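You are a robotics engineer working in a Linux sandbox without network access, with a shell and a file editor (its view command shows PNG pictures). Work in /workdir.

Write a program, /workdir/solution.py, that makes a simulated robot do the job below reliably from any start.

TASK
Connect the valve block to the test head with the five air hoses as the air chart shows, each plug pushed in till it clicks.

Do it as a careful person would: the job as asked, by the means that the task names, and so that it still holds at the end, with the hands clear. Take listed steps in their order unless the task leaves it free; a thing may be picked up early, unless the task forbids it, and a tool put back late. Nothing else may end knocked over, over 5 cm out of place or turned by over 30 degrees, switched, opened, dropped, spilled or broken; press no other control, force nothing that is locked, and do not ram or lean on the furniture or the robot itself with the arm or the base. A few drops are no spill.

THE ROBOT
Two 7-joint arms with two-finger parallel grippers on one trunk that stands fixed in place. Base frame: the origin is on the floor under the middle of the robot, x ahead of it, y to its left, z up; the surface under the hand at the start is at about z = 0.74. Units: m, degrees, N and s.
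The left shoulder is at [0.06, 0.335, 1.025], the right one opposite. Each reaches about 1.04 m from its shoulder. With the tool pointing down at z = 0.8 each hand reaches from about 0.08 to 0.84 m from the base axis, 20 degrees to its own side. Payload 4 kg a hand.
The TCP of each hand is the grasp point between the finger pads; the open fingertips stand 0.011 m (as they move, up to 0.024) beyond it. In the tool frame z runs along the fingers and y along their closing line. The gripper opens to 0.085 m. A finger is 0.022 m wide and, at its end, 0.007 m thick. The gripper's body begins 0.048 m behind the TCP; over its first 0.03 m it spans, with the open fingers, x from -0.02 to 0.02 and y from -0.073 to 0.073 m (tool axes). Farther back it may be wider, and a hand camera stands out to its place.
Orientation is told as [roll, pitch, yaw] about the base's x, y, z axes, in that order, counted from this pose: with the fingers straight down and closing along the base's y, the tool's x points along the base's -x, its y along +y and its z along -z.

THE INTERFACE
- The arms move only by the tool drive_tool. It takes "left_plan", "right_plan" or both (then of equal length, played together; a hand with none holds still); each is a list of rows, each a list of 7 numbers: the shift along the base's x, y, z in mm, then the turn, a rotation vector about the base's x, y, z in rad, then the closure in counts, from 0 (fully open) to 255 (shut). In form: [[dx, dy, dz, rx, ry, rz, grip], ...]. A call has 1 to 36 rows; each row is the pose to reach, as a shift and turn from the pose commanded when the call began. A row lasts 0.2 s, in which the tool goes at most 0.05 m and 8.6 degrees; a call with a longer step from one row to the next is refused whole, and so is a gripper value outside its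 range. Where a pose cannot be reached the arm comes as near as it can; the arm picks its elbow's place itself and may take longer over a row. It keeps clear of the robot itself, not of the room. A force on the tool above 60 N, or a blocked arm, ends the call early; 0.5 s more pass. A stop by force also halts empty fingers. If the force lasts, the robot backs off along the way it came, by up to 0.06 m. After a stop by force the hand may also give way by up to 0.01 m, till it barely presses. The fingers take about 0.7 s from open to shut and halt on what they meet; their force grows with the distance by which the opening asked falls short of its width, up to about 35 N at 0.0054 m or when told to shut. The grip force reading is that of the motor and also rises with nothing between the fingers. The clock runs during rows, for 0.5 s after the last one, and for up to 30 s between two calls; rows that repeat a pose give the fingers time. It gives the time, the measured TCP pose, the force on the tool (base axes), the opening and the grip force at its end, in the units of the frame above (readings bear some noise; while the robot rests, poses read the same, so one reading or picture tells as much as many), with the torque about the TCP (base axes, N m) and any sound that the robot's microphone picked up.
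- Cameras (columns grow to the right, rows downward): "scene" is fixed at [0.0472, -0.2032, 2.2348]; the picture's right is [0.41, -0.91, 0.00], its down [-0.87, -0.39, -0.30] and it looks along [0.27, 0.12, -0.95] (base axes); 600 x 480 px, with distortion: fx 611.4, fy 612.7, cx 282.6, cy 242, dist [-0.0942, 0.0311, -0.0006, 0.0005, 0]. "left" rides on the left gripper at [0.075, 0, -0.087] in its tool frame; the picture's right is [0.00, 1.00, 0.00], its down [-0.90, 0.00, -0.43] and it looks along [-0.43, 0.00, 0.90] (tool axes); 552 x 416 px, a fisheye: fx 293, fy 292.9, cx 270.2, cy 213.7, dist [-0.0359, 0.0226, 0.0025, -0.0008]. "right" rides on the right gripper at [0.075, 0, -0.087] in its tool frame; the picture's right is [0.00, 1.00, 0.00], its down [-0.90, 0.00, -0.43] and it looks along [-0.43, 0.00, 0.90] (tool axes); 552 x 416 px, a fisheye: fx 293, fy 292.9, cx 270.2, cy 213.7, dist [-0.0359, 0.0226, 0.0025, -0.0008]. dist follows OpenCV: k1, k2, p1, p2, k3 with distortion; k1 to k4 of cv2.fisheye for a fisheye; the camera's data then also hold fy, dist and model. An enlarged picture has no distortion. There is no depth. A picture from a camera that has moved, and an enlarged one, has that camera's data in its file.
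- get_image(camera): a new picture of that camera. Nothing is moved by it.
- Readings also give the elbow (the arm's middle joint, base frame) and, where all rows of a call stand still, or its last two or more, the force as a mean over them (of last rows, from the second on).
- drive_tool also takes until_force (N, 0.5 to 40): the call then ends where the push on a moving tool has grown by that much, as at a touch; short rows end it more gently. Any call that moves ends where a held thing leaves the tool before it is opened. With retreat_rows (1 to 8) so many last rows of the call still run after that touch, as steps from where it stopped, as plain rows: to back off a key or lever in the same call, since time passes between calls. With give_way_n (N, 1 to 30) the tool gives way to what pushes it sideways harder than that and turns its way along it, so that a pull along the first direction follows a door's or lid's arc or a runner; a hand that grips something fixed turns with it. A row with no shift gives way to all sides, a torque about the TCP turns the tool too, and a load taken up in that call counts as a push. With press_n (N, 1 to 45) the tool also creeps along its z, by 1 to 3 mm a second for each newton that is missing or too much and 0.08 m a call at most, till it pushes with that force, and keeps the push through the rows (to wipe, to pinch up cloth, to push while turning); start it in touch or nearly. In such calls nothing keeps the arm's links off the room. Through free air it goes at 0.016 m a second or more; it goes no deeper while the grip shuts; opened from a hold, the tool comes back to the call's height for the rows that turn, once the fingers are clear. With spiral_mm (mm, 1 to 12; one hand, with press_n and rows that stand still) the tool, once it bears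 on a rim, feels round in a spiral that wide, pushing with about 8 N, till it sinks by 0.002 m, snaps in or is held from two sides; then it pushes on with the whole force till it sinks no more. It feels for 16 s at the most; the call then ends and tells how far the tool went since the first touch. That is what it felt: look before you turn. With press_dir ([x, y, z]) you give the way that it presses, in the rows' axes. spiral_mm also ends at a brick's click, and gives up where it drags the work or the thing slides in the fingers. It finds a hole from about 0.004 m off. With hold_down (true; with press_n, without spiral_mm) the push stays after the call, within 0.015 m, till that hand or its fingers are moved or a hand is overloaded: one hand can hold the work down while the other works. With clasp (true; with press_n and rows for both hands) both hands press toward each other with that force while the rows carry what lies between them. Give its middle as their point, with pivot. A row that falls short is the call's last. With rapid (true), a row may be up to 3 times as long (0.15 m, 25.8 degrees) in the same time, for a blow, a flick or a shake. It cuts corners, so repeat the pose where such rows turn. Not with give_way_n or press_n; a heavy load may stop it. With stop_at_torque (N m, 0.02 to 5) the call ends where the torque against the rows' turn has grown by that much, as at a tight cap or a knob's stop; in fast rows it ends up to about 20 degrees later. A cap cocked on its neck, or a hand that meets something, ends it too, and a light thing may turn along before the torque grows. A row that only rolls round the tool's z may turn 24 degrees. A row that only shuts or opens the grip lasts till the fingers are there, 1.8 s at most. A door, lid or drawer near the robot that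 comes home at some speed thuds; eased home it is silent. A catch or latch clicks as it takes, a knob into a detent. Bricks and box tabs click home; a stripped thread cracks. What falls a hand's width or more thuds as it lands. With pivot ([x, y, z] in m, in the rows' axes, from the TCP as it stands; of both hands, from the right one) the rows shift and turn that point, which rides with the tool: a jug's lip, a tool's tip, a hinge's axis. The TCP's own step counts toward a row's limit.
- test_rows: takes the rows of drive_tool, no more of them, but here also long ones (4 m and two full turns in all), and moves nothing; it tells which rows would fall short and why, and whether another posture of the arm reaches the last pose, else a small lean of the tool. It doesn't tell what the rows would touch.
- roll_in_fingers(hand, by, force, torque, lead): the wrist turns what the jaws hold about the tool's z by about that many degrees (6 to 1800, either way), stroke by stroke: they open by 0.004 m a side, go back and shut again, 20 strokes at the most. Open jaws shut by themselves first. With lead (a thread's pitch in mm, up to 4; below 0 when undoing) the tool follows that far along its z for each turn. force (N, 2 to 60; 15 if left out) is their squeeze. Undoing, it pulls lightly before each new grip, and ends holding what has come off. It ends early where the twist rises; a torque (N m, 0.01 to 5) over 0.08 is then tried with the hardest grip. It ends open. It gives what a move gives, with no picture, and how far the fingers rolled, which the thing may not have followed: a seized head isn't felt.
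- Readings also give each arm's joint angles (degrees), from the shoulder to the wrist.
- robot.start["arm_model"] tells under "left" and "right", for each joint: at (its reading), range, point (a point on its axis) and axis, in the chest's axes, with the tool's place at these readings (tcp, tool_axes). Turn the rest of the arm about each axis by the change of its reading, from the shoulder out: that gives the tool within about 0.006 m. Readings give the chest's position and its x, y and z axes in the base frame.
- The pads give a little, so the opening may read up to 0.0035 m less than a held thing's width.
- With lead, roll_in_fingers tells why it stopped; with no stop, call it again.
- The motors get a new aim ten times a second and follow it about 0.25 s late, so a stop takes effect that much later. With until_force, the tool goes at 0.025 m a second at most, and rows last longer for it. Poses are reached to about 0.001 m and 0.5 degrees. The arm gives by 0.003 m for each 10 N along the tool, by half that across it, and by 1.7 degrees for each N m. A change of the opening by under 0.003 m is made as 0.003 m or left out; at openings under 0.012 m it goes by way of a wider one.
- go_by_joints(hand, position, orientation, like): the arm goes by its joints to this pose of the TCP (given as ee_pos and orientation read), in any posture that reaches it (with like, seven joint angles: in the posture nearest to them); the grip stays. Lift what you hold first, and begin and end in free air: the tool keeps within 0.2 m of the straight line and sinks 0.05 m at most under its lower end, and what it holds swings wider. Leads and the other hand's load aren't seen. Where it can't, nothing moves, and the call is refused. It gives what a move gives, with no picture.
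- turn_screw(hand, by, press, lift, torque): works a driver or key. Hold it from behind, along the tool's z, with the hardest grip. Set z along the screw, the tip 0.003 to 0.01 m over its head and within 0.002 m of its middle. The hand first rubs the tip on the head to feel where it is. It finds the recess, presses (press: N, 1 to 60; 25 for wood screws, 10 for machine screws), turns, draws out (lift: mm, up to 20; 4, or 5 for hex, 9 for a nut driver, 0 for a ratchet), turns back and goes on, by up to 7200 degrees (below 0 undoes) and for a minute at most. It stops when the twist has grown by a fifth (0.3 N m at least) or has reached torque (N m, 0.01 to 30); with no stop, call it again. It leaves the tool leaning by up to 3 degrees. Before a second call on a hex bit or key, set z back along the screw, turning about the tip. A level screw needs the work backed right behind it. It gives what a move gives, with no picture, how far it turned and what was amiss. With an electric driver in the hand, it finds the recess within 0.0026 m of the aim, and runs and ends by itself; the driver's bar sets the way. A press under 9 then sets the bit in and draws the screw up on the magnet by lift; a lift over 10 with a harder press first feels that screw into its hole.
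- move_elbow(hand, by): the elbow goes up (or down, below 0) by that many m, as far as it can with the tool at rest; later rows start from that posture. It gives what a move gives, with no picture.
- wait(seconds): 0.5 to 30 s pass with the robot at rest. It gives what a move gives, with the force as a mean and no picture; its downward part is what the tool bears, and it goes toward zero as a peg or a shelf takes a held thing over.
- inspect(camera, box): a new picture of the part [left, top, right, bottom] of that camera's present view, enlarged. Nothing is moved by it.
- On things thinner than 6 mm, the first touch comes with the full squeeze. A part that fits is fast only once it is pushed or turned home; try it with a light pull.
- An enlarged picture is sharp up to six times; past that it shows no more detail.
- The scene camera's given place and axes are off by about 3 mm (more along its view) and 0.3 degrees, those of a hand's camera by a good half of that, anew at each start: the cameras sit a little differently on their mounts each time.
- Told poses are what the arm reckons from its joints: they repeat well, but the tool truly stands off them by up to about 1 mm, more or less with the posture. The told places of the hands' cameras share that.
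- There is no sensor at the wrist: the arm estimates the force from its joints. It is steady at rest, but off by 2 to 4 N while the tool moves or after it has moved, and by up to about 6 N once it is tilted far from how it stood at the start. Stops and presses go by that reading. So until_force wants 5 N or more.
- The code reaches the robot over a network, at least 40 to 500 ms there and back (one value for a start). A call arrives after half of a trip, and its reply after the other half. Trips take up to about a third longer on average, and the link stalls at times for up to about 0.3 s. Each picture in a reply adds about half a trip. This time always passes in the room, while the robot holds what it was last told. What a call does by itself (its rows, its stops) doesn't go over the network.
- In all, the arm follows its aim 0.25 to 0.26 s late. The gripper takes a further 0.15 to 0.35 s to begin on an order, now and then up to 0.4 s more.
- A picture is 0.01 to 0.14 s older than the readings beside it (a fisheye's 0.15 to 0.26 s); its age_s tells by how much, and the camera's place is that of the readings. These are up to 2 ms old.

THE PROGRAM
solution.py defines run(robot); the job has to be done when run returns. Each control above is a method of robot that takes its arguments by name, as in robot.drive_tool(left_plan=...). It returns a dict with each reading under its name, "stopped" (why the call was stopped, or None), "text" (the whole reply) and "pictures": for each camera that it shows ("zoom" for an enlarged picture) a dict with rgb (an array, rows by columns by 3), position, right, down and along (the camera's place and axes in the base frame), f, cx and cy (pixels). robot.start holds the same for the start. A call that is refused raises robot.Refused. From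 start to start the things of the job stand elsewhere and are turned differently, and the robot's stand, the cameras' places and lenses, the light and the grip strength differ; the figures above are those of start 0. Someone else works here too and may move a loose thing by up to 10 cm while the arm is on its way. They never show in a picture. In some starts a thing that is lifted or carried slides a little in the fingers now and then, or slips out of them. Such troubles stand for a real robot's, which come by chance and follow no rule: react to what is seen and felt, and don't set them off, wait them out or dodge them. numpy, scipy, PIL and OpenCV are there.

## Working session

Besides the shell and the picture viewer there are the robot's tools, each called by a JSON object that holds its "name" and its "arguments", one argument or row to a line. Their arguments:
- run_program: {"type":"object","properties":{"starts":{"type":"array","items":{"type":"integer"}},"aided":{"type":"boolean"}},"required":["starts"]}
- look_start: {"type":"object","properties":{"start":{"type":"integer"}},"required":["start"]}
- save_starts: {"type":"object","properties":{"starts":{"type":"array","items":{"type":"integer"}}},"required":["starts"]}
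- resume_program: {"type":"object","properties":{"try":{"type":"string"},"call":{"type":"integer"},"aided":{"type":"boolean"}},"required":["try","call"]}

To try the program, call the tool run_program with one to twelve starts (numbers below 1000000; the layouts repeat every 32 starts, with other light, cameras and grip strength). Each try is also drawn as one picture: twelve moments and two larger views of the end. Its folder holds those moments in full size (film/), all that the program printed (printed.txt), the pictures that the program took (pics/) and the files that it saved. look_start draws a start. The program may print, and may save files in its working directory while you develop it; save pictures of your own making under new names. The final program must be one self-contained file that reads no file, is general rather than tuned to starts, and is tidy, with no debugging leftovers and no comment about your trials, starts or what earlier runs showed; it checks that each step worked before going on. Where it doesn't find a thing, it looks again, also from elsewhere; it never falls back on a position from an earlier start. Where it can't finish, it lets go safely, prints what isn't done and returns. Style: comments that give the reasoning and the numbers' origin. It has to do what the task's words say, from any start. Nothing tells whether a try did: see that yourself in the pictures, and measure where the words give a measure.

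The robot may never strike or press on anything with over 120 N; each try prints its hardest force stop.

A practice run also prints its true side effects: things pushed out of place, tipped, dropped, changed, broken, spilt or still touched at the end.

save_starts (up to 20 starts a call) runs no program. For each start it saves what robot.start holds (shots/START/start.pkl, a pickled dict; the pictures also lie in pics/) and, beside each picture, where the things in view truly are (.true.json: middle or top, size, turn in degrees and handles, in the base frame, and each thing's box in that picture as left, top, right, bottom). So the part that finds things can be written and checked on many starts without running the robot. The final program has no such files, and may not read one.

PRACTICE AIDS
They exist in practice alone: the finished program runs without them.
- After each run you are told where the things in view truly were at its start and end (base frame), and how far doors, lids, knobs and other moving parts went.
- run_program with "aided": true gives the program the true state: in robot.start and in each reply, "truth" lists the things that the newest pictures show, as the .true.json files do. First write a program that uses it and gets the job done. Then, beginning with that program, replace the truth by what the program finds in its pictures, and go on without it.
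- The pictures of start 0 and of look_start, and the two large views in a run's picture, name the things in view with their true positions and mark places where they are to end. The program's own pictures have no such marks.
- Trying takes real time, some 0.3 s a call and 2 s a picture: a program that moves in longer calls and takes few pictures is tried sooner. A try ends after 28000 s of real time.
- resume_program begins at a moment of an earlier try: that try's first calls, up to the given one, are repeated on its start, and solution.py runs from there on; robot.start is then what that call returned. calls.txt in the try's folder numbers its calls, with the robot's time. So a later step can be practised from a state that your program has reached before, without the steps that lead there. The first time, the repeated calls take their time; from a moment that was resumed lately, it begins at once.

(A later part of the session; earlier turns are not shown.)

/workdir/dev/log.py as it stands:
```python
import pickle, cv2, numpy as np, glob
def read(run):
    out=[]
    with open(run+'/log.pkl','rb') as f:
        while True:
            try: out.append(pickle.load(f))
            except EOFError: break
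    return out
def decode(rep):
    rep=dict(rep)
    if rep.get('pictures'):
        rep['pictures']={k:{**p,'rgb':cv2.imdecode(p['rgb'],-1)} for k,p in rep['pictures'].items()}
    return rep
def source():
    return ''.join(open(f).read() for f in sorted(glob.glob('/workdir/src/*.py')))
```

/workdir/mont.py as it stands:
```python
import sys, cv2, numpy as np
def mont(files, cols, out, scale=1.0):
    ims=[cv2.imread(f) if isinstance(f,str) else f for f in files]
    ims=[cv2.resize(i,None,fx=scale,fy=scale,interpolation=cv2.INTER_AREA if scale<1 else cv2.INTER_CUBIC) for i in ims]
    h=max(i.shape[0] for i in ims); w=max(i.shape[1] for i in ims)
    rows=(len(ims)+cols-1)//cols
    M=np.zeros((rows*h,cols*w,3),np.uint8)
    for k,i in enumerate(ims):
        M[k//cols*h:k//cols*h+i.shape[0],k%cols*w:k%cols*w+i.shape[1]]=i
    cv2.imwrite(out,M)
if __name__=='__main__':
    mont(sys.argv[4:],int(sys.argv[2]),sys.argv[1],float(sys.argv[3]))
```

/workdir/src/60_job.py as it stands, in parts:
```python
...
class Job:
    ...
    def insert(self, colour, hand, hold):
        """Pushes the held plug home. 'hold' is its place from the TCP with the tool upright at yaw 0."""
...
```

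```bash
cd /workdir && cut -c1-190 runs/015_start7/notes.txt | grep -v seat; cat dev/show.py
```

```text
[17] round blue blocked [] buries []
[27] hold blue left [  0.    0.  -17.3] [ 10.2   0.1 -17.5] tilt 0 yaw 90.0
[28] press blue left [13.9  0.3 -0.2] [-0.3  0.6  0.2] 1 d from two [  9.7   0.6 -17.9] tilt 1 yaw 90.0
[33] hold blue right [  0.    0.  -17.2] [ 10.6   0.4 -15.9] tilt 0 yaw 90.0
[34] press blue right [13.4  0.1 -0.4] [ 0.2  0.7 -0.2] 1 d from two [ 10.9   0.2 -16.5] tilt 1 yaw 90.0
[39] round red blocked [] buries [('yellow', 'left')]
[39] clear yellow left c0.20 at [0.562 0.035] yaw 73 by [-0.135 -0.   ] turn 40 o17
[50] round green blocked ['right'] buries []
[50] shift right c0.21 at [0.587 0.005] yaw -91 by [-0.135 -0.   ] turn -40 o17
[61] round red blocked [] buries []
[69] PRINT Trying again: stopped in row 9 (left hand): the held thing left the tool; the commanded pose is now the measured one
[77] round green blocked ['right'] buries []
[77] shift right c0.48 at [ 0.466 -0.091] yaw -70 by [-0.12  0.04] turn 0 o17
[88] round green blocked ['right'] buries []
[88] shift right c0.64 at [ 0.347 -0.025] yaw -81 by [ 0.075 -0.12 ] turn 0 o17
[99] round red blocked [] buries [('yellow', 'left')]
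[99] clear yellow left c0.57 at [0.415 0.125] yaw 90 by [-0.06  0.02] turn 0 o24
[103] PRINT Trying again: the left fingers shut on 20.4 mm
[108] round red blocked [] buries [('yellow', 'left')]
[108] clear yellow None
[118] hold red left [  0.    0.  -16.7] [ 10.   0. -17.] tilt 0 yaw 91.0
[119] press red left [13.7  0.4 -0. ] [-0.2  0.4  0.1] 1 d from two [  9.8   0.5 -17.4] tilt 0 yaw 90.0
[124] hold red right [  0.    0.  -17.5] [  9.6  -0.1 -14.1] tilt 29 yaw 96.0
[125] press red right [17.7  2.5 12.9] [-0.   0.  -0.5] 0 d from two [  9.7  -0.3 -13.8] tilt 31 yaw 96.0
[126] press red right [18.8  3.1 12.7] [ 0.3 -1.9 -0.9] 0  [  9.6   0.2 -13.8] tilt 32 yaw 97.0
[127] press red right [19.6  4.4 13.5] [ 0.2 -4.9 -0.5] 0  [  9.   -0.1 -13.3] tilt 32 yaw 97.0
[128] press red right [18.6  5.2 11.5] [ 0.4  0.8 -0.7] 0  [  9.7   0.1 -13.8] tilt 34 yaw 96.0
[129] press red right [17.7  5.2 10.6] [ 0.6  4.1 -0.5] 0  [  9.3   0.2 -13.2] tilt 34 yaw 95.0
[130] press red right [18.8  6.4 11.3] [ 3.8  0.5 -0.6] 0  [  9.4  -0.6 -13.4] tilt 33 yaw 99.0
[131] press red right [18.9  6.4 10.9] [-2.4  0.  -1. ] 0  [  9.4  -0.3 -13.8] tilt 34 yaw 93.0
[135] hold red right [  0.    0.  -17.5] [  9.1  -0.5 -13.2] tilt 33 yaw 95.0
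[136] press red right [18.6 -4.4 11. ] [0.4 0.  0.9] 0 d from two [  8.8  -0.2 -13.9] tilt 34 yaw 95.0
[137] press red right [19.4 -3.8 11.7] [ 0.9 -1.9  0.6] 0  [  9.   -0.6 -13.8] tilt 34 yaw 96.0
[138] press red right [20.  -3.2 13.3] [ 0.9 -4.8  0.4] 0  [  9.6  -0.2 -13.2] tilt 34 yaw 97.0
[139] press red right [19.6 -2.2 10.8] [1.1 0.8 0.6] 0  [  8.7  -0.1 -13.1] tilt 38 yaw 94.0
[140] press red right [18.8 -1.5  9.3] [1.1 4.2 0.7] 0  [  9.2   0.3 -13. ] tilt 39 yaw 94.0
[141] press red right [19.8 -0.5 11.3] [4.2 0.3 0.5] 0  [  9.5  -0.5 -13.3] tilt 38 yaw 98.0
[142] press red right [20.1 -1.5 11.7] [-1.8 -0.1  0.5] 0  [  9.3  -0.  -12.5] tilt 39 yaw 92.0
[146] hold red right [  0.    0.  -17.5] [  8.9  -0.1 -13. ] tilt 39 yaw 93.0
[147] press red right [19.2 -4.9 10.4] [0.4 1.2 1. ] 0 d from two [  9.1   0.4 -13.8] tilt 38 yaw 93.0
[148] press red right [20.  -3.9 11. ] [ 0.7 -0.5  0.6] 0  [  9.4  -0.5 -12.7] tilt 39 yaw 94.0
[149] press red right [20.7 -3.2 13. ] [ 0.9 -3.6  0.5] 0  [  9.9  -0.2 -13.4] tilt 38 yaw 95.0
[150] press red right [20.3 -2.2 11.3] [0.9 2.  0.5] 0  [  8.9  -0.1 -13.1] tilt 43 yaw 94.0
[151] press red right [19.5 -1.3  9.4] [1.1 5.4 1. ] 0  [  9.2   0.  -12.6] tilt 45 yaw 94.0
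[152] press red right [20.4  0.  11.2] [4.  2.  0.6] 0  [  9.7  -0.1 -13. ] tilt 45 yaw 97.0
[153] press red right [20.7 -0.9 12. ] [-1.8  1.2  0.7] 0  [  9.6  -0.6 -13.4] tilt 45 yaw 91.0
[155] PRINT Trying again: the red plug didn't click in
[159] PRINT Trying again: stopped in row 21 (right hand): the force on the tool changed by as much as was asked; the commanded pose now lies on the row's line, as far along as the tool got
[163] round red blocked [] buries [('yellow', 'left')]
[163] clear yellow None
[171] hold red right [  0.    0.  -17.3] [ 11.7   0.1 -13.5] tilt 9 yaw 90.0
[172] press red right [11.9  2.2  7.2] [ 0.3  1.6 -0.1] 0 d from two [ 11.4   0.2 -13.5] tilt 12 yaw 90.0
[173] press red right [11.6  2.6  7.2] [ 0.4  0.1 -1. ] 0  [ 11.7  -0.3 -14. ] tilt 12 yaw 90.0
[174] press red right [11.8  3.   7.5] [ 0.5 -2.9 -1. ] 0  [ 10.7  -0.7 -13.1] tilt 12 yaw 90.0
[175] press red right [12.   2.8  6.2] [ 0.4  2.8 -0.7] 0  [ 11.1   0.5 -13. ] tilt 12 yaw 90.0
[176] press red right [11.8  3.2  5.9] [ 0.3  6.2 -0.8] 0  [ 11.1   0.  -14. ] tilt 12 yaw 90.0
[177] press red right [11.7  4.3  6.6] [ 3.4  2.1 -0.6] 0  [ 11.4   0.2 -13.1] tilt 12 yaw 93.0
[178] press red right [11.9  3.2  6.2] [-2.5  2.2 -0.8] 0  [ 11.2  -0.1 -12.8] tilt 12 yaw 87.0
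[182] hold red right [  0.    0.  -17.3] [ 10.7   0.2 -13.6] tilt 12 yaw 89.0
[183] press red right [12.   2.7  4.8] [ 0.3  0.8 -0.5] 0 d from two [ 10.3  -0.4 -11.9] tilt 17 yaw 90.0
[184] press red right [11.9  3.2  4.8] [ 0.7 -0.5 -0.8] 0  [ 10.5   0.2 -12.3] tilt 18 yaw 90.0
[185] press red right [12.4  3.4  4.3] [ 0.5 -3.6 -1.1] 0  [ 10.3  -0.1 -11.6] tilt 18 yaw 90.0
[186] press red right [12.2  3.7  2.9] [ 0.5  2.7 -1.1] 0  [  9.9  -0.4 -11.8] tilt 19 yaw 90.0
[187] press red right [12.1  3.8  2.3] [ 0.5  6.  -1. ] 0  [  9.5  -0.5 -11.5] tilt 19 yaw 90.0
[188] press red right [12.3  4.7  2.9] [ 3.5  1.8 -1. ] 0  [  9.8  -0.2 -11.3] tilt 19 yaw 93.0
[189] press red right [12.2  3.7  3. ] [-2.2  1.8 -1.4] 0  [ 10.    0.4 -11.4] tilt 19 yaw 88.0
[193] hold red right [  0.    0.  -17.3] [ 10.    0.4 -12.1] tilt 19 yaw 90.0
[194] press red right [12.4  3.3  3.1] [0.3 1.7 0.1] 0 d from two [  9.7   0.  -11.5] tilt 20 yaw 90.0
[195] press red right [12.6  3.8  2.8] [ 0.6  0.4 -0.6] 0  [  9.7  -0.4 -11.6] tilt 20 yaw 90.0
[196] press red right [12.9  4.2  2.3] [ 0.7 -2.7 -0.5] 0  [  9.7   0.3 -10.9] tilt 22 yaw 90.0
[197] press red right [12.6  4.4  0.9] [ 0.5  3.5 -0.6] 0  [  9.3  -0.1 -11.1] tilt 22 yaw 90.0
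[198] press red right [12.4  4.7  0.8] [ 0.8  6.6 -0.3] 0  [  9.   -0.1 -11.2] tilt 23 yaw 90.0
[199] press red right [12.5  5.5  1.2] [ 3.6  2.7 -0.4] 0  [  9.5   0.1 -11.1] tilt 22 yaw 93.0
[200] press red right [12.6  4.5  1.2] [-2.1  2.6 -0.3] 0  [  9.4  -0.2 -11. ] tilt 23 yaw 87.0
[202] PRINT Trying again: the red plug didn't click in
[209] round red blocked [] buries [('yellow', 'left')]
[209] clear yellow None
[217] hold red right [  0.    0.  -17.8] [ 11.3   0.5 -14.4] tilt 8 yaw 90.0
[218] press red right [11.9  1.9  5.9] [0.5 1.2 0. ] 0 d from two [ 10.4   0.5 -13.6] tilt 14 yaw 90.0
[219] press red right [11.8  2.4  5.8] [ 0.7 -0.1 -0.5] 0  [ 10.6   0.1 -12.9] tilt 15 yaw 90.0
[220] press red right [11.8  2.9  6. ] [ 0.9 -3.1 -0.5] 0  [ 10.8  -0.4 -13. ] tilt 15 yaw 90.0
[221] press red right [11.8  3.1  5. ] [ 0.6  2.8 -0.6] 0  [ 11.3  -0.7 -13.3] tilt 15 yaw 90.0
[222] press red right [11.5  3.2  4.6] [ 0.7  5.7 -0.2] 0  [ 11.2   0.2 -12.9] tilt 15 yaw 90.0
[223] press red right [11.4  3.8  5.2] [ 3.8  1.9 -0.6] 0  [ 10.7  -0.1 -13.2] tilt 15 yaw 93.0
[224] press red right [11.7  2.8  4.9] [-2.   1.8 -0.7] 0  [ 10.4  -0.5 -12.8] tilt 15 yaw 88.0
[228] hold red right [  0.    0.  -17.8] [ 10.4  -0.3 -13. ] tilt 15 yaw 89.0
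[229] press red right [11.7  3.5  4.4] [ 0.4  1.6 -0.3] 0 d from two [ 10.4  -0.1 -12.2] tilt 17 yaw 90.0
[230] press red right [11.9  3.8  4.2] [ 0.5  0.1 -1. ] 0  [ 10.4  -0.5 -12.5] tilt 17 yaw 90.0
[231] press red right [12.1  3.9  4.8] [ 0.6 -2.8 -0.7] 0  [ 10.5  -0.5 -12.8] tilt 17 yaw 90.0
[232] press red right [11.8  4.1  3.5] [ 0.8  3.2 -0.8] 0  [ 10.2   0.3 -11.9] tilt 17 yaw 90.0
[233] press red right [11.7  4.4  2.9] [ 0.7  6.2 -0.6] 0  [ 10.9   0.  -12.5] tilt 17 yaw 90.0
[234] press red right [12.   5.4  3.5] [ 3.7  2.3 -0.5] 0  [ 10.    0.3 -12.6] tilt 17 yaw 93.0
[235] press red right [11.9  4.4  3.4] [-2.   2.5 -0.8] 0  [ 10.2  -0.1 -12.6] tilt 17 yaw 88.0
[239] hold red right [  0.    0.  -17.8] [ 10.3  -0.2 -12.8] tilt 17 yaw 89.0
[240] press red right [11.9  1.8  4.5] [ 0.3  1.2 -0.6] 0 d from two [ 10.4   0.5 -12.2] tilt 17 yaw 90.0
[241] press red right [12.6  2.1  3.4] [ 0.5  0.2 -0.9] 0  [  9.7   0.2 -11.7] tilt 19 yaw 90.0
[242] press red right [12.7  2.5  2.9] [ 0.6 -2.9 -1.2] 0  [ 10.   -0.2 -10.9] tilt 21 yaw 90.0
[243] press red right [12.6  2.8  1.5] [ 0.7  3.4 -1.1] 0  [  9.3  -0.4 -11.2] tilt 21 yaw 90.0
[244] press red right [12.3  2.9  1.1] [ 0.5  6.2 -1. ] 0  [  9.2   0.4 -11.9] tilt 22 yaw 90.0
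[245] press red right [12.2  3.7  1.9] [ 3.4  2.5 -0.9] 0  [  9.8  -0.2 -11.1] tilt 22 yaw 93.0
[246] press red right [12.6  2.5  1.5] [-2.2  2.2 -1.3] 0  [  9.5  -0.3 -11.7] tilt 21 yaw 87.0
[248] PRINT Trying again: the red plug didn't click in
[255] round red blocked [] buries [('yellow', 'left')]
[255] clear yellow None
[263] hold red right [  0.   0. -17.] [ 11.4  -0.3 -14.1] tilt 8 yaw 90.0
[264] press red right [ 5.5  0.1 -5.6] [ 0.6  0.8 -0.2] 0 d from two [ 10.8   0.3 -14.1] tilt 9 yaw 91.0
[265] press red right [ 6.5  0.2 -6.1] [ 0.8 -0.9 -0.5] 0  [ 10.9   0.3 -14. ] tilt 10 yaw 90.0
[266] press red right [ 6.8  0.1 -6.1] [ 0.8 -3.3 -0.9] 0  [ 10.8   0.3 -12.9] tilt 10 yaw 90.0
[267] press red right [ 6.4  0.4 -6.7] [ 1.   2.1 -0.8] 0  [ 10.8   0.1 -13.5] tilt 10 yaw 91.0
[268] press red right [ 6.6  0.4 -7.2] [ 0.6  4.9 -0.7] 0  [ 10.4  -0.  -13.2] tilt 11 yaw 90.0
[269] press red right [ 7.4  0.7 -7. ] [ 3.6  1.9 -0.5] 0  [ 10.7  -0.1 -13.2] tilt 11 yaw 93.0
[270] press red right [ 7.7 -0.3 -7. ] [-1.9  1.5 -1.1] 0  [ 10.5   0.7 -13. ] tilt 10 yaw 89.0
[274] hold red right [  0.   0. -17.] [ 11.   -0.  -14.1] tilt 4 yaw 91.0
[275] press red right [ 8.1 -0.  -3.9] [0.3 1.4 0. ] 0 d from two [ 10.1   0.3 -14.1] tilt 5 yaw 90.0
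[276] press red right [ 9.1  0.4 -4.8] [ 0.4  0.3 -0.8] 0  [ 10.3  -0.1 -13.7] tilt 7 yaw 90.0
[277] press red right [10.   0.5 -3.7] [ 0.5 -2.6 -0.7] 0  [  9.5  -0.1 -13.6] tilt 4 yaw 90.0
[278] press red right [10.1  0.5 -4.8] [ 0.5  2.4 -0.8] 0  [  9.1  -0.1 -13.6] tilt 5 yaw 90.0
[279] press red right [14.5  0.3 -5.7] [ 0.4  5.8 -0.8] 1  [  9.4   0.  -13.1] tilt 7 yaw 90.0
[286] round white blocked ['right'] buries []
[286] shift right c0.59 at [ 0.433 -0.25 ] yaw -81 by [ 0.03 -0.  ] turn 0 o17
[289] PRINT Trying again: stopped in row 5 (right hand): the force on the tool changed by as much as was asked; the commanded pose now lies on the row's line, as far along as the tool got
[294] round white blocked ['right'] buries []
[294] shift right c0.60 at [ 0.425 -0.19 ] yaw -85 by [ 0.03 -0.  ] turn 0 o17
[297] PRINT Trying again: stopped in row 7 (right hand): the force on the tool changed by as much as was asked; the commanded pose now lies on the row's line, as far along as the tool got
[302] round green blocked [] buries []
[312] hold green left [  0.    0.  -18.3] [ 10.3   1.2 -17.4] tilt 4 yaw -174.0
[313] press green left [ 8.7  0.3 -2.8] [-0.5  0.8  0.1] 0 d from two [  9.8   0.5 -17.5] tilt 4 yaw -170.0
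[314] press green left [ 9.6  0.2 -2.6] [-0.6 -0.3  0.8] 0  [ 10.    0.6 -17.2] tilt 5 yaw -167.0
[315] press green left [10.3  0.4 -1.5] [-0.6 -3.2  0.8] 0  [  9.3   0.4 -18.1] tilt 2 yaw -167.0
[316] press green left [14.4  0.2 -2.7] [-0.5  2.   0.5] 1  [  9.1   0.6 -17.1] tilt 3 yaw -127.0
[323] hold green right [  0.   0. -20.] [ 11.7  -0.4 -18. ] tilt 4 yaw 36.0
[324] press green right [ 9.3  0.4 -2.7] [ 0.2  1.3 -0.1] 0 d from two [ 11.   -0.1 -18.3] tilt 3 yaw 50.0
[325] press green right [10.4  0.6 -3.3] [ 0.5  0.3 -0.6] 0  [ 11.   -0.2 -17.2] tilt 4 yaw 29.0
[326] press green right [11.5  0.5 -1.9] [ 0.3 -2.8 -0.5] 0  [ 10.   -0.2 -17.3] tilt 1 yaw 25.0
[327] press green right [14.8  0.5 -3.1] [ 0.5  2.6 -0.6] 1  [  9.5  -0.1 -17.4] tilt 3 yaw 92.0
[334] round white blocked ['right'] buries []
[334] shift right c0.11 at [ 0.414 -0.139] yaw -75 by [ 0.03 -0.  ] turn 0 o17
[345] round white blocked ['right'] buries []
[345] shift right c0.10 at [ 0.428 -0.163] yaw -71 by [ 0.03 -0.  ] turn 0 o17
[356] round white blocked ['right'] buries []
[356] shift right c0.39 at [ 0.457 -0.226] yaw -75 by [ 0.03 -0.  ] turn 0 o17
[367] round white blocked ['right'] buries []
[367] shift right c0.37 at [ 0.486 -0.253] yaw -68 by [ 0.03 -0.  ] turn 0 o17
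[378] round white blocked ['right'] buries []
[378] shift right c0.38 at [ 0.507 -0.25 ] yaw -61 by [ 0.03 -0.  ] turn 0 o17
[389] round white blocked ['right'] buries []
[389] shift right c0.08 at [ 0.517 -0.229] yaw -59 by [-0.03 -0.02] turn -20 o17
[400] round white blocked ['right'] buries []
[400] shift right c0.50 at [ 0.494 -0.274] yaw -66 by [ 0.015 -0.   ] turn 20 o17
[411] round white blocked ['right'] buries []
[411] shift right c0.46 at [ 0.48  -0.232] yaw -55 by [ 0.015 -0.   ] turn 20 o17
[422] round white blocked [] buries []
[432] hold white left [  0.   0. -17.] [ 10.6   0.1 -17.8] tilt -0 yaw 90.0
[433] press white left [13.1  0.4  0.2] [-0.4  0.8  0.3] 1 d from two [ 10.5   0.5 -18.2] tilt -0 yaw 91.0
[438] hold white right [  0.    0.  -17.7] [ 12.    0.5 -17. ] tilt 4 yaw 98.0
[439] press white right [12.8  0.3 -1.6] [0.1 2.8 0.3] 1 d from two [ 11.6  -0.  -16.6] tilt 4 yaw 92.0
[444] round yellow blocked ['left'] buries []
[444] shift left c0.22 at [ 0.429 -0.148] yaw 122 by [-0.03 -0.04] turn -40 o17
[453] PRINT Not done: the yellow hose's left plug, the yellow hose's right plug
[453] PRINT cpu 68.2
import sys; sys.path.insert(0,'/workdir/dev')
from log import *
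L=read(sys.argv[1]); a=int(sys.argv[2]) if len(sys.argv)>2 else 0; b=int(sys.argv[3]) if len(sys.argv)>3 else len(L)
J='-j' in sys.argv
for i,(n,kw,r,tag) in list(enumerate(L))[a:b]:
    if n in('get_image','inspect'): print(i,n,kw,tag); continue
    k={x:(len(v) if 'plan' in x else v) for x,v in kw.items()}
    print(i,n,k,tag,r.get('time'),'STOP' if r.get('stopped') else '',r.get('stopped') or '',r.get('heard',''),r.get('refused',''),{x:v for x,v in r.items() if not x.startswith(('left_','right_','chest','time','text','pictures','stopped','truth','heard','arm_model','refused'))} or '')
    for h in ('left','right'):
        if h+'_ee_pos' in r and (n=='start' or h+'_plan' in kw or kw.get('hand')==h): print('     ',h[0],r[h+'_ee_pos'],r[h+'_orientation'],'F',r[h+'_force'],'w',r[h+'_width'],r[h+'_joint angles'] if J else '')
```

```bash
cd /workdir && cut -c1-190 runs/015_start9/notes.txt | head -40; ls runs/015_start7 runs/015_start9
```

```text
[0] unwind left [133.2, -40.0, 87.8, 92.5, 40.1, 89.4, 133.5]
[19] round yellow blocked [] buries []
[29] hold yellow left [  0.    0.  -17.3] [ 11.1   0.2 -16.7] tilt 0 yaw 91.0
[30] press yellow left [13.6 -0.7 -0.1] [-0.3  0.7  0.3] 1 d from two [ 11.   -0.2 -17.3] tilt -0 yaw 90.0
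[35] hold yellow right [  0.    0.  -17.3] [  9.4   0.2 -17.5] tilt 0 yaw 89.0
[36] press yellow right [14.4  0.1 -0.2] [ 0.1  0.5 -0.1] 1 d from two [  9.3   0.1 -17.7] tilt 0 yaw 90.0
[41] round white blocked [] buries []
[51] hold white left [  0.    0.  -17.7] [ 10.6   0.3 -17.3] tilt -0 yaw 91.0
[52] press white left [13.4 -0.4 -0.4] [0.  0.8 0.1] 1 d from two [ 11.   -0.4 -17.4] tilt -0 yaw 90.0
[57] hold white right [  0.    0.  -17.4] [  9.5   0.4 -17.8] tilt 0 yaw 90.0
[58] press white right [14.2 -0.2 -0.1] [-0.   0.6 -0.2] 1 d from two [  9.6   0.4 -17.9] tilt -0 yaw 90.0
[63] round green blocked [] buries []
[73] hold green left [  0.   0. -18.] [ 10.1  -0.4 -17.3] tilt -0 yaw 91.0
[74] press green left [13.8 -0.5 -0.4] [-0.3  0.9  0.2] 1 d from two [ 10.6  -0.4 -17.7] tilt -0 yaw 90.0
[79] hold green right [  0.    0.  -17.5] [  8.6   0.6 -17.8] tilt 0 yaw 90.0
[80] press green right [14.3 -0.  -0.2] [-0.   0.4 -0.1] 1 d from two [  9.1   0.2 -17.8] tilt 0 yaw 90.0
[85] round blue blocked [] buries []
[95] hold blue left [  0.    0.  -18.3] [ 10.6   0.  -17.9] tilt 0 yaw 90.0
[96] press blue left [14.1 -0.6 -0.6] [-0.4  0.6 -0. ] 1 d from two [ 10.5  -0.4 -17.7] tilt 1 yaw 90.0
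[101] hold blue right [  0.    0.  -16.9] [ 10.3   0.9 -16.9] tilt 0 yaw 90.0
[102] press blue right [13.1  0.  -0.8] [ 0.1  0.5 -0.1] 1 d from two [ 10.    0.2 -16.7] tilt 0 yaw 90.0
[105] unwind right [-136.2, -6.2, -146.1, 102.1, -3.7, 72.8, 171.2]
[106] PRINT Trying again: the left hand fell short of [0.42 0.18 1.14]
[108] unwind right [-148.6, -5.3, -160.2, 102.2, -1.7, 72.8, 168.8]
[109] PRINT Trying again: the left hand fell short of [0.42 0.18 1.14]
[111] unwind right [-148.9, -5.5, -160.3, 102.0, -1.9, 72.9, 168.8]
[112] PRINT Trying again: the left hand fell short of [0.42 0.18 1.14]
[114] unwind right [-148.7, -5.4, -160.2, 102.2, -1.7, 72.9, 168.9]
[115] PRINT Trying again: the left hand fell short of [0.42 0.18 1.14]
[117] unwind right [-148.8, -5.4, -160.0, 102.2, -2.1, 72.8, 169.1]
[118] PRINT Trying again: the left hand fell short of [0.42 0.18 1.14]
[120] unwind right [-148.9, -5.4, -160.3, 102.2, -2.0, 72.8, 169.2]
[121] PRINT Trying again: the left hand fell short of [0.42 0.18 1.14]
[123] unwind right [-149.0, -5.3, -160.6, 102.4, -1.7, 72.6, 168.8]
[124] PRINT Trying again: the left hand fell short of [0.42 0.18 1.14]
[126] unwind right [-148.6, -5.4, -160.1, 102.1, -1.9, 72.9, 168.8]
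[127] PRINT Trying again: the left hand fell short of [0.42 0.18 1.14]
[129] unwind right [-148.7, -5.4, -160.4, 102.1, -1.6, 73.0, 168.5]
[130] PRINT Trying again: the left hand fell short of [0.42 0.18 1.14]
[132] unwind right [-149.2, -5.1, -160.9, 102.6, -1.6, 72.4, 168.4]
runs/015_start7:
calls.txt
film
film.png
log.pkl
map_017.png
map_039.png
map_050.png
map_061.png
map_077.png
map_088.png
map_099.png
map_108.png
map_163.png
map_209.png
map_255.png
map_286.png
map_294.png
map_302.png
map_334.png
map_345.png
map_356.png
map_367.png
map_378.png
map_389.png
map_400.png
map_411.png
map_422.png
map_444.png
notes.txt
pics
printed.txt
solution.py

runs/015_start9:
calls.txt
film
film.png
log.pkl
map_019.png
map_041.png
map_063.png
map_085.png
notes.txt
pics
printed.txt
solution.py
```

```bash
cd /workdir && python3 dev/show.py runs/015_start9 92 112 -j | cut -c1-260; cd runs/015_start7; python3 ../../mont.py ../../view/m.png 2 0.8 map_017.png map_039.png map_050.png map_061.png map_077.png map_088.png map_099.png map_108.png
```

```text
92 drive_tool {'left_plan': 2, 'right_plan': 2}  182.5     {"left joints allow a turn about the tool's z of": [160.0, -340.0], "right joints allow a turn about the tool's z of": [300.0, -100.0]}
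      l [0.3519, 0.345, 0.7659] [0.0, 0.1, 95.1] F [-0.3, 0.0, 0.8] w 0.016 [-20.1, 34.5, -22.5, 134.6, 44.7, 17.9, 42.9]
      r [0.2393, -0.1861, 0.7651] [-1.9, -0.1, -104.2] F [-0.4, -1.0, -0.1] w 0.016 [-126.6, -32.7, -150.2, 144.8, -66.0, 18.4, 113.5]
93 drive_tool {'left_plan': 20, 'right_plan': 20, 'until_force': 8}  195.6     {"left joints allow a turn about the tool's z of": [80.0, -360.0], "right joints allow a turn about the tool's z of": [360.0, -20.0]}
      l [0.4537, 0.1309, 0.8643] [0.1, 0.0, 0.4] F [-0.9, 1.0, 0.4] w 0.016 [-9.8, 46.1, -61.0, 101.4, 46.0, 61.5, 111.7]
      r [0.4549, -0.058, 0.8651] [0.3, -0.3, -0.1] F [-0.4, -0.9, -1.0] w 0.016 [-133.7, -35.4, -157.2, 95.1, -16.5, 52.4, 162.6]
94 drive_tool {'left_plan': 6}  197.3     {"left joints allow a turn about the tool's z of": [80.0, -360.0]}
      l [0.4802, 0.1311, 0.8098] [-0.2, -0.7, -0.2] F [0.0, -0.3, 0.9] w 0.016 [-7.5, 52.0, -55.6, 100.5, 51.9, 56.3, 111.0]
95 inspect {'camera': 'left', 'box': [198, 200, 348, 350]} 
96 drive_tool {'left_plan': 3, 'press_n': 25, 'press_dir': [0.9999988091193304, 0.0015432951503380357, 0.0], 'pivot': [0.029720515953636062, -0.00018772256859528325, -0.017878600208856454], 'spiral_mm': 6}  202.3 STOP stopped in row 3 (left hand): it sank and 
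      l [0.5097, 0.1305, 0.8098] [0.0, 0.6, -0.4] F [-0.6, -0.3, 0.2] w 0.016 [-7.1, 54.8, -55.4, 93.4, 50.3, 60.4, 116.4]
97 drive_tool {'left_plan': 2}  203.6     {"left joints allow a turn about the tool's z of": [70.0, -360.0]}
      l [0.5097, 0.1305, 0.8098] [0.0, 0.6, -0.4] F [-0.3, -0.2, 0.8] w 0.0243 [-7.1, 54.8, -55.4, 93.4, 50.3, 60.4, 116.5]
98 drive_tool {'left_plan': 4}  205.0     {"left joints allow a turn about the tool's z of": [70.0, -360.0]}
      l [0.5099, 0.1302, 0.8895] [0.0, 0.6, -0.4] F [-1.1, 0.0, -0.9] w 0.0243 [-8.9, 48.6, -60.2, 88.7, 43.6, 69.4, 121.3]
99 drive_tool {'left_plan': 4}  206.4     {"left joints allow a turn about the tool's z of": [70.0, -360.0]}
      l [0.4896, 0.2107, 0.9195] [0.0, 0.6, -0.4] F [0.2, -0.4, 0.8] w 0.0243 [-22.6, 42.6, -64.7, 95.7, 40.5, 69.2, 128.5]
100 drive_tool {'right_plan': 6}  208.1     {"right joints allow a turn about the tool's z of": [360.0, -20.0]}
      r [0.4814, -0.0579, 0.8087] [0.1, -0.9, -0.1] F [0.8, -1.2, 0.3] w 0.0157 [-136.1, -42.7, -158.1, 93.9, -20.0, 46.5, 166.2]
101 inspect {'camera': 'right', 'box': [198, 208, 348, 358]} 
102 drive_tool {'right_plan': 3, 'press_n': 25, 'press_dir': [0.9999902585248168, -0.004413938770529076, 0.0], 'pivot': [0.029761718080488164, -1.1733617042493372e-05, -0.016394517731050162], 'spiral_mm': 6}  213.0 STOP stopped in row 3 (right hand): it sank a
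      r [0.5101, -0.0582, 0.8088] [-0.1, 0.5, 0.1] F [-1.5, -0.8, -1.4] w 0.0157 [-138.7, -45.7, -157.9, 86.9, -20.2, 51.8, 167.6]
103 drive_tool {'right_plan': 2}  214.3     {"right joints allow a turn about the tool's z of": [360.0, -20.0]}
      r [0.5101, -0.0582, 0.8088] [-0.1, 0.5, 0.1] F [-0.7, -0.1, -0.6] w 0.0243 [-138.7, -45.7, -157.9, 86.9, -20.2, 51.8, 167.6]
104 drive_tool {'right_plan': 4}  215.7     {"right joints allow a turn about the tool's z of": [360.0, -20.0]}
      r [0.5105, -0.0583, 0.891] [-0.1, 0.5, 0.1] F [-1.7, -1.7, 0.0] w 0.0243 [-137.1, -39.5, -154.7, 82.0, -17.9, 62.9, 165.7]
105 drive_tool {'left_plan': 8, 'right_plan': 8}  217.9     {"left joints allow a turn about the tool's z of": [80.0, -330.0], "right joints allow a turn about the tool's z of": [360.0, 0.0]}
      l [0.3795, 0.2301, 1.0398] [0.0, -0.1, 0.1] F [-0.4, -0.4, 0.6] w 0.0851 [-45.1, 23.1, -84.9, 101.3, 23.7, 77.6, 135.3]
      r [0.3788, -0.2301, 1.0396] [0.1, 0.1, 0.1] F [0.4, -1.4, 0.2] w 0.0851 [-136.2, -6.2, -146.1, 102.1, -3.7, 72.8, 171.2]
106 drive_tool {'left_plan': 5, 'right_plan': 5}  219.5     {'right hand out of reach, approached as far as the arm can': 'row 3 (row 3: joint 3, 7 at its end (1 is at the shoulder); short by 0.009 m and 0.0 degrees)', "left joints allow a turn about the tool'
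      l [0.41, 0.1932, 1.1148] [0.0, 0.0, 0.1] F [-2.0, 0.4, -0.9] w 0.0851 [-31.1, 24.4, -79.5, 83.1, 23.9, 92.0, 133.3]
      r [0.4067, -0.277, 1.1088] [0.0, 0.0, -0.4] F [0.0, 1.6, -1.3] w 0.0851 [-170.0, -5.1, -174.1, 89.6, -0.5, 85.3, 175.6]
107 drive_tool {'left_plan': 2, 'right_plan': 2}  221.3     {"left joints allow a turn about the tool's z of": [70.0, -330.0], "right joints allow a turn about the tool's z of": [350.0, 0.0]}
      l [0.4096, 0.1924, 1.115] [0.0, 0.0, 0.1] F [-1.8, 0.1, 0.2] w 0.024 [-30.9, 24.4, -79.5, 83.0, 24.0, 92.1, 133.2]
      r [0.4066, -0.2771, 1.1088] [-0.3, 0.1, -0.4] F [0.1, 0.1, -1.3] w 0.024 [-169.6, -5.2, -173.9, 89.5, -0.2, 85.5, 175.3]
108 drive_tool {'left_plan': 4, 'right_plan': 4}  223.1     {"left joints allow a turn about the tool's z of": [80.0, -330.0], "right joints allow a turn about the tool's z of": [350.0, 0.0]}
      l [0.3794, 0.2311, 1.0402] [0.2, 0.2, 0.0] F [-0.3, -0.3, 0.1] w 0.0851 [-44.7, 23.1, -84.4, 101.0, 23.6, 78.0, 135.4]
      r [0.3787, -0.2294, 1.0408] [-0.2, 0.0, 0.0] F [-1.0, -0.3, -0.3] w 0.0851 [-148.6, -5.3, -160.2, 102.2, -1.7, 72.8, 168.8]
109 drive_tool {'left_plan': 5, 'right_plan': 5}  224.7     {'right hand out of reach, approached as far as the arm can': 'row 3 (row 3: joint 3, 7 at its end (1 is at the shoulder); short by 0.012 m and 0.0 degrees)', "left joints allow a turn about the tool'
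      l [0.4102, 0.192, 1.1143] [0.1, 0.1, 0.1] F [0.0, -1.0, 0.7] w 0.0851 [-30.5, 24.4, -79.1, 83.0, 24.0, 92.1, 133.2]
      r [0.4052, -0.2752, 1.1066] [0.0, -0.2, 0.1] F [0.6, -1.2, 1.2] w 0.0851 [-170.5, -4.8, -174.9, 90.2, -0.4, 84.8, 175.6]
110 drive_tool {'left_plan': 2, 'right_plan': 2}  226.5     {"left joints allow a turn about the tool's z of": [70.0, -330.0], "right joints allow a turn about the tool's z of": [350.0, 0.0]}
      l [0.4099, 0.1916, 1.1144] [0.1, 0.1, 0.0] F [0.6, -0.9, 0.2] w 0.0243 [-30.5, 24.4, -79.1, 83.0, 24.0, 92.1, 133.2]
      r [0.4051, -0.2752, 1.1066] [0.0, -0.2, 0.1] F [0.8, -1.3, 0.9] w 0.024 [-170.4, -4.8, -174.8, 90.2, -0.4, 84.8, 175.6]
111 drive_tool {'left_plan': 4, 'right_plan': 4}  228.3     {"left joints allow a turn about the tool's z of": [80.0, -330.0], "right joints allow a turn about the tool's z of": [350.0, 0.0]}
      l [0.38, 0.2305, 1.04] [-0.2, -0.2, 0.0] F [-0.2, -0.2, 0.2] w 0.0851 [-45.5, 22.9, -84.7, 101.3, 23.3, 77.3, 135.9]
      r [0.3799, -0.2295, 1.0404] [0.0, 0.2, -0.3] F [-1.7, -1.5, 1.3] w 0.0851 [-148.9, -5.5, -160.3, 102.0, -1.9, 72.9, 168.8]
```

View /workdir/view/m.png

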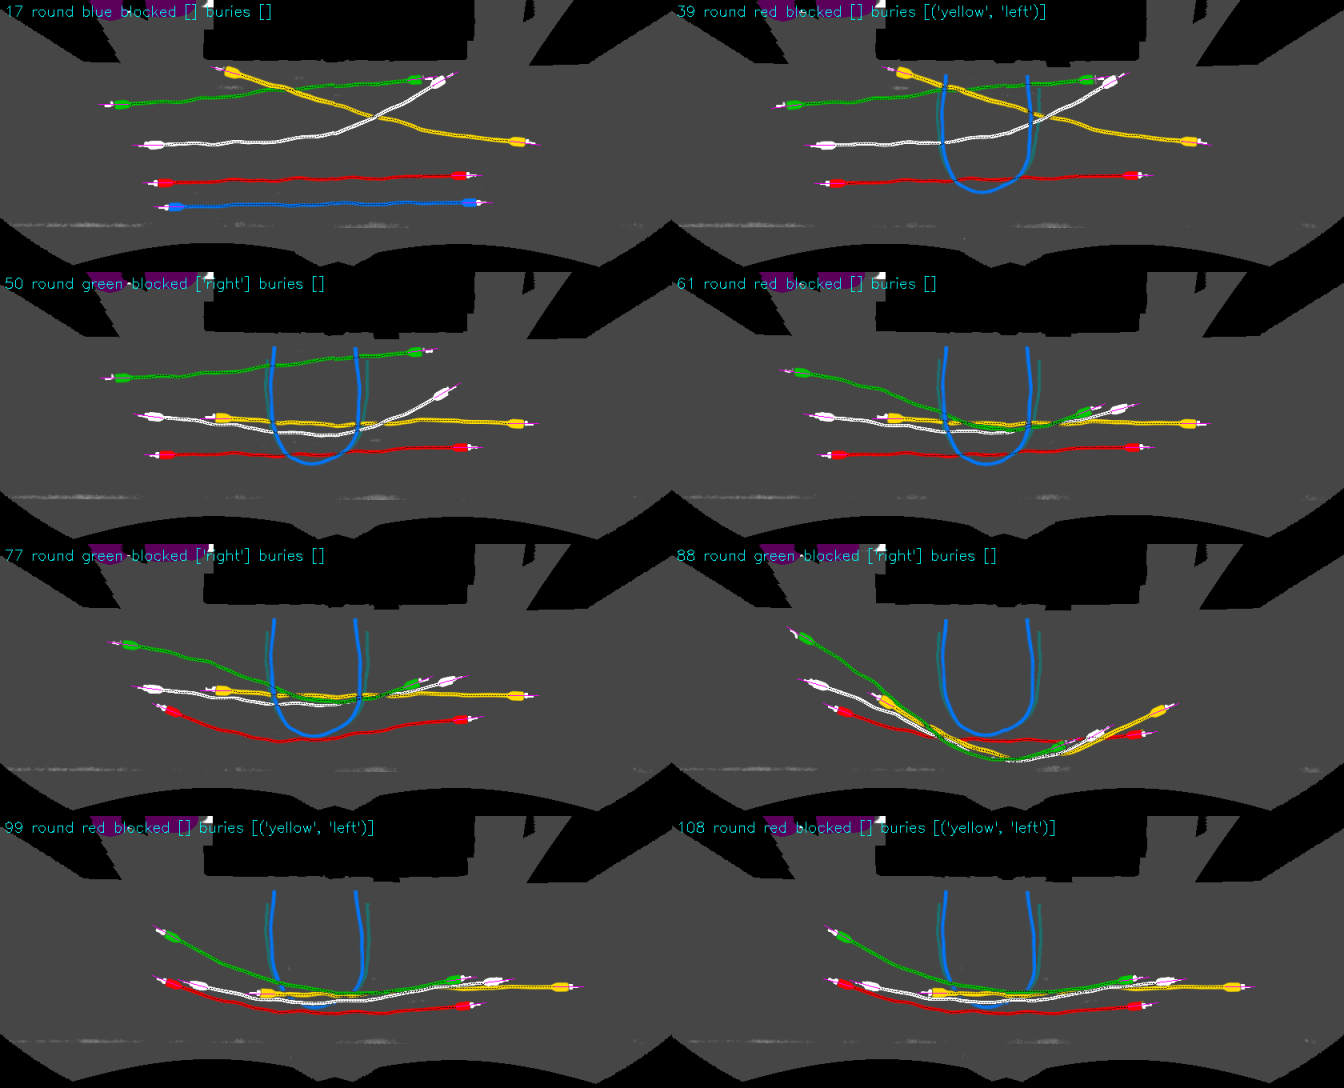

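```bash
cd /workdir && cat dev/log.py; cat > t13.py <<'E'
import sys; sys.path.insert(0,'dev')
from log import *
import cv2, numpy as np
L=read(sys.argv[1]); ims=[]
for i in map(int,sys.argv[2:]):
    n,kw,r,_=L[i]
    p=list(r['pictures'].values())[0]; im=cv2.resize(p['rgb'],(420,420),interpolation=cv2.INTER_AREA)[...,::-1].copy()
    cv2.putText(im,str(i),(5,20),0,0.7,(0,255,255),2); ims.append(im)
while len(ims)%4: ims.append(ims[0]*0)
cv2.imwrite('view/m.png',np.vstack([np.hstack(ims[k:k+4]) for k in range(0,len(ims),4)]))
E
python3 t13.py runs/015_start7 33 118 124 171 263 274 312 323
```

```text
import pickle, cv2, numpy as np, glob
def read(run):
    out=[]
    with open(run+'/log.pkl','rb') as f:
        while True:
            try: out.append(pickle.load(f))
            except EOFError: break
    return out
def decode(rep):
    rep=dict(rep)
    if rep.get('pictures'):
        rep['pictures']={k:{**p,'rgb':cv2.imdecode(p['rgb'],-1)} for k,p in rep['pictures'].items()}
    return rep
def source():
    return ''.join(open(f).read() for f in sorted(glob.glob('/workdir/src/*.py')))
```

View /workdir/view/m.png

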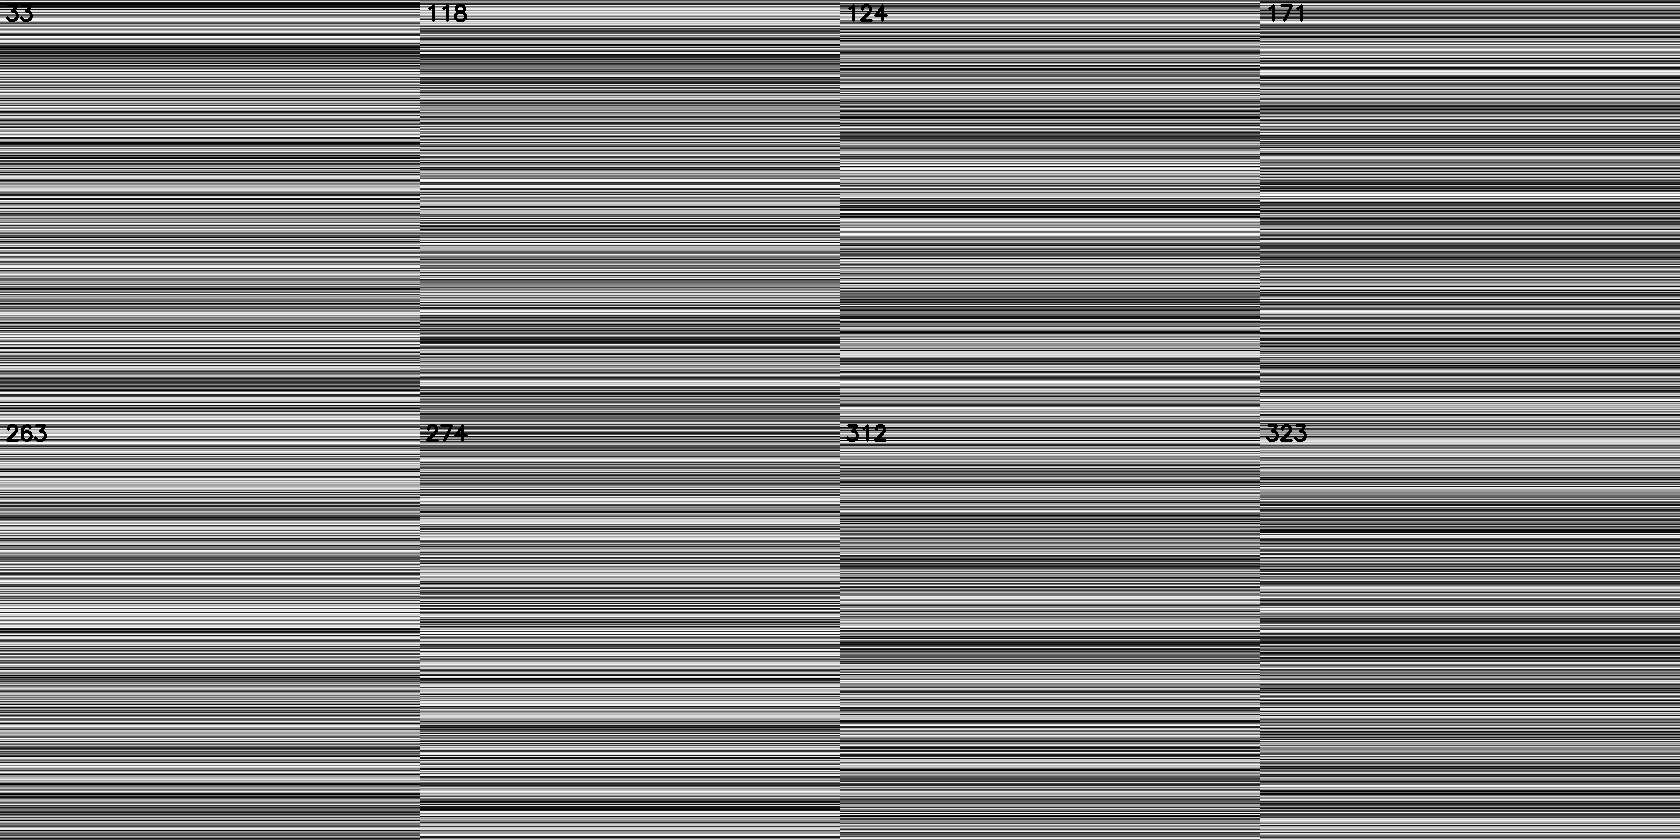

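View /workdir/runs/015_start7/film.png

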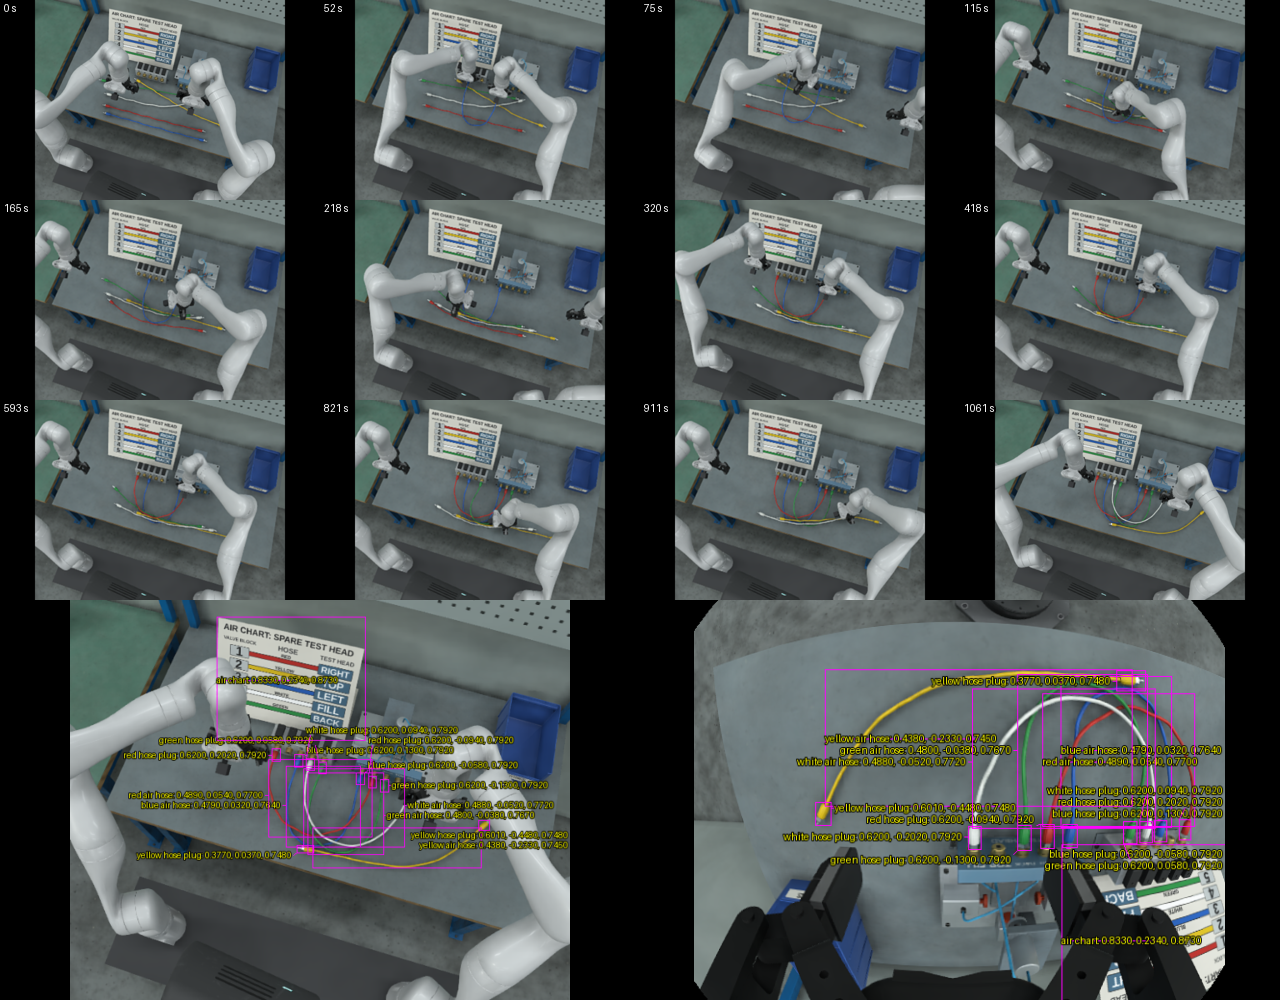

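```bash
cd /workdir && sed -i 's/n,kw,r,_=L\[i\]/n,kw,r,_=L[i]; r=decode(r)/' t13.py && python3 t13.py runs/015_start7 33 118 124 171 263 274 312 323
```

```text
(no output)
```

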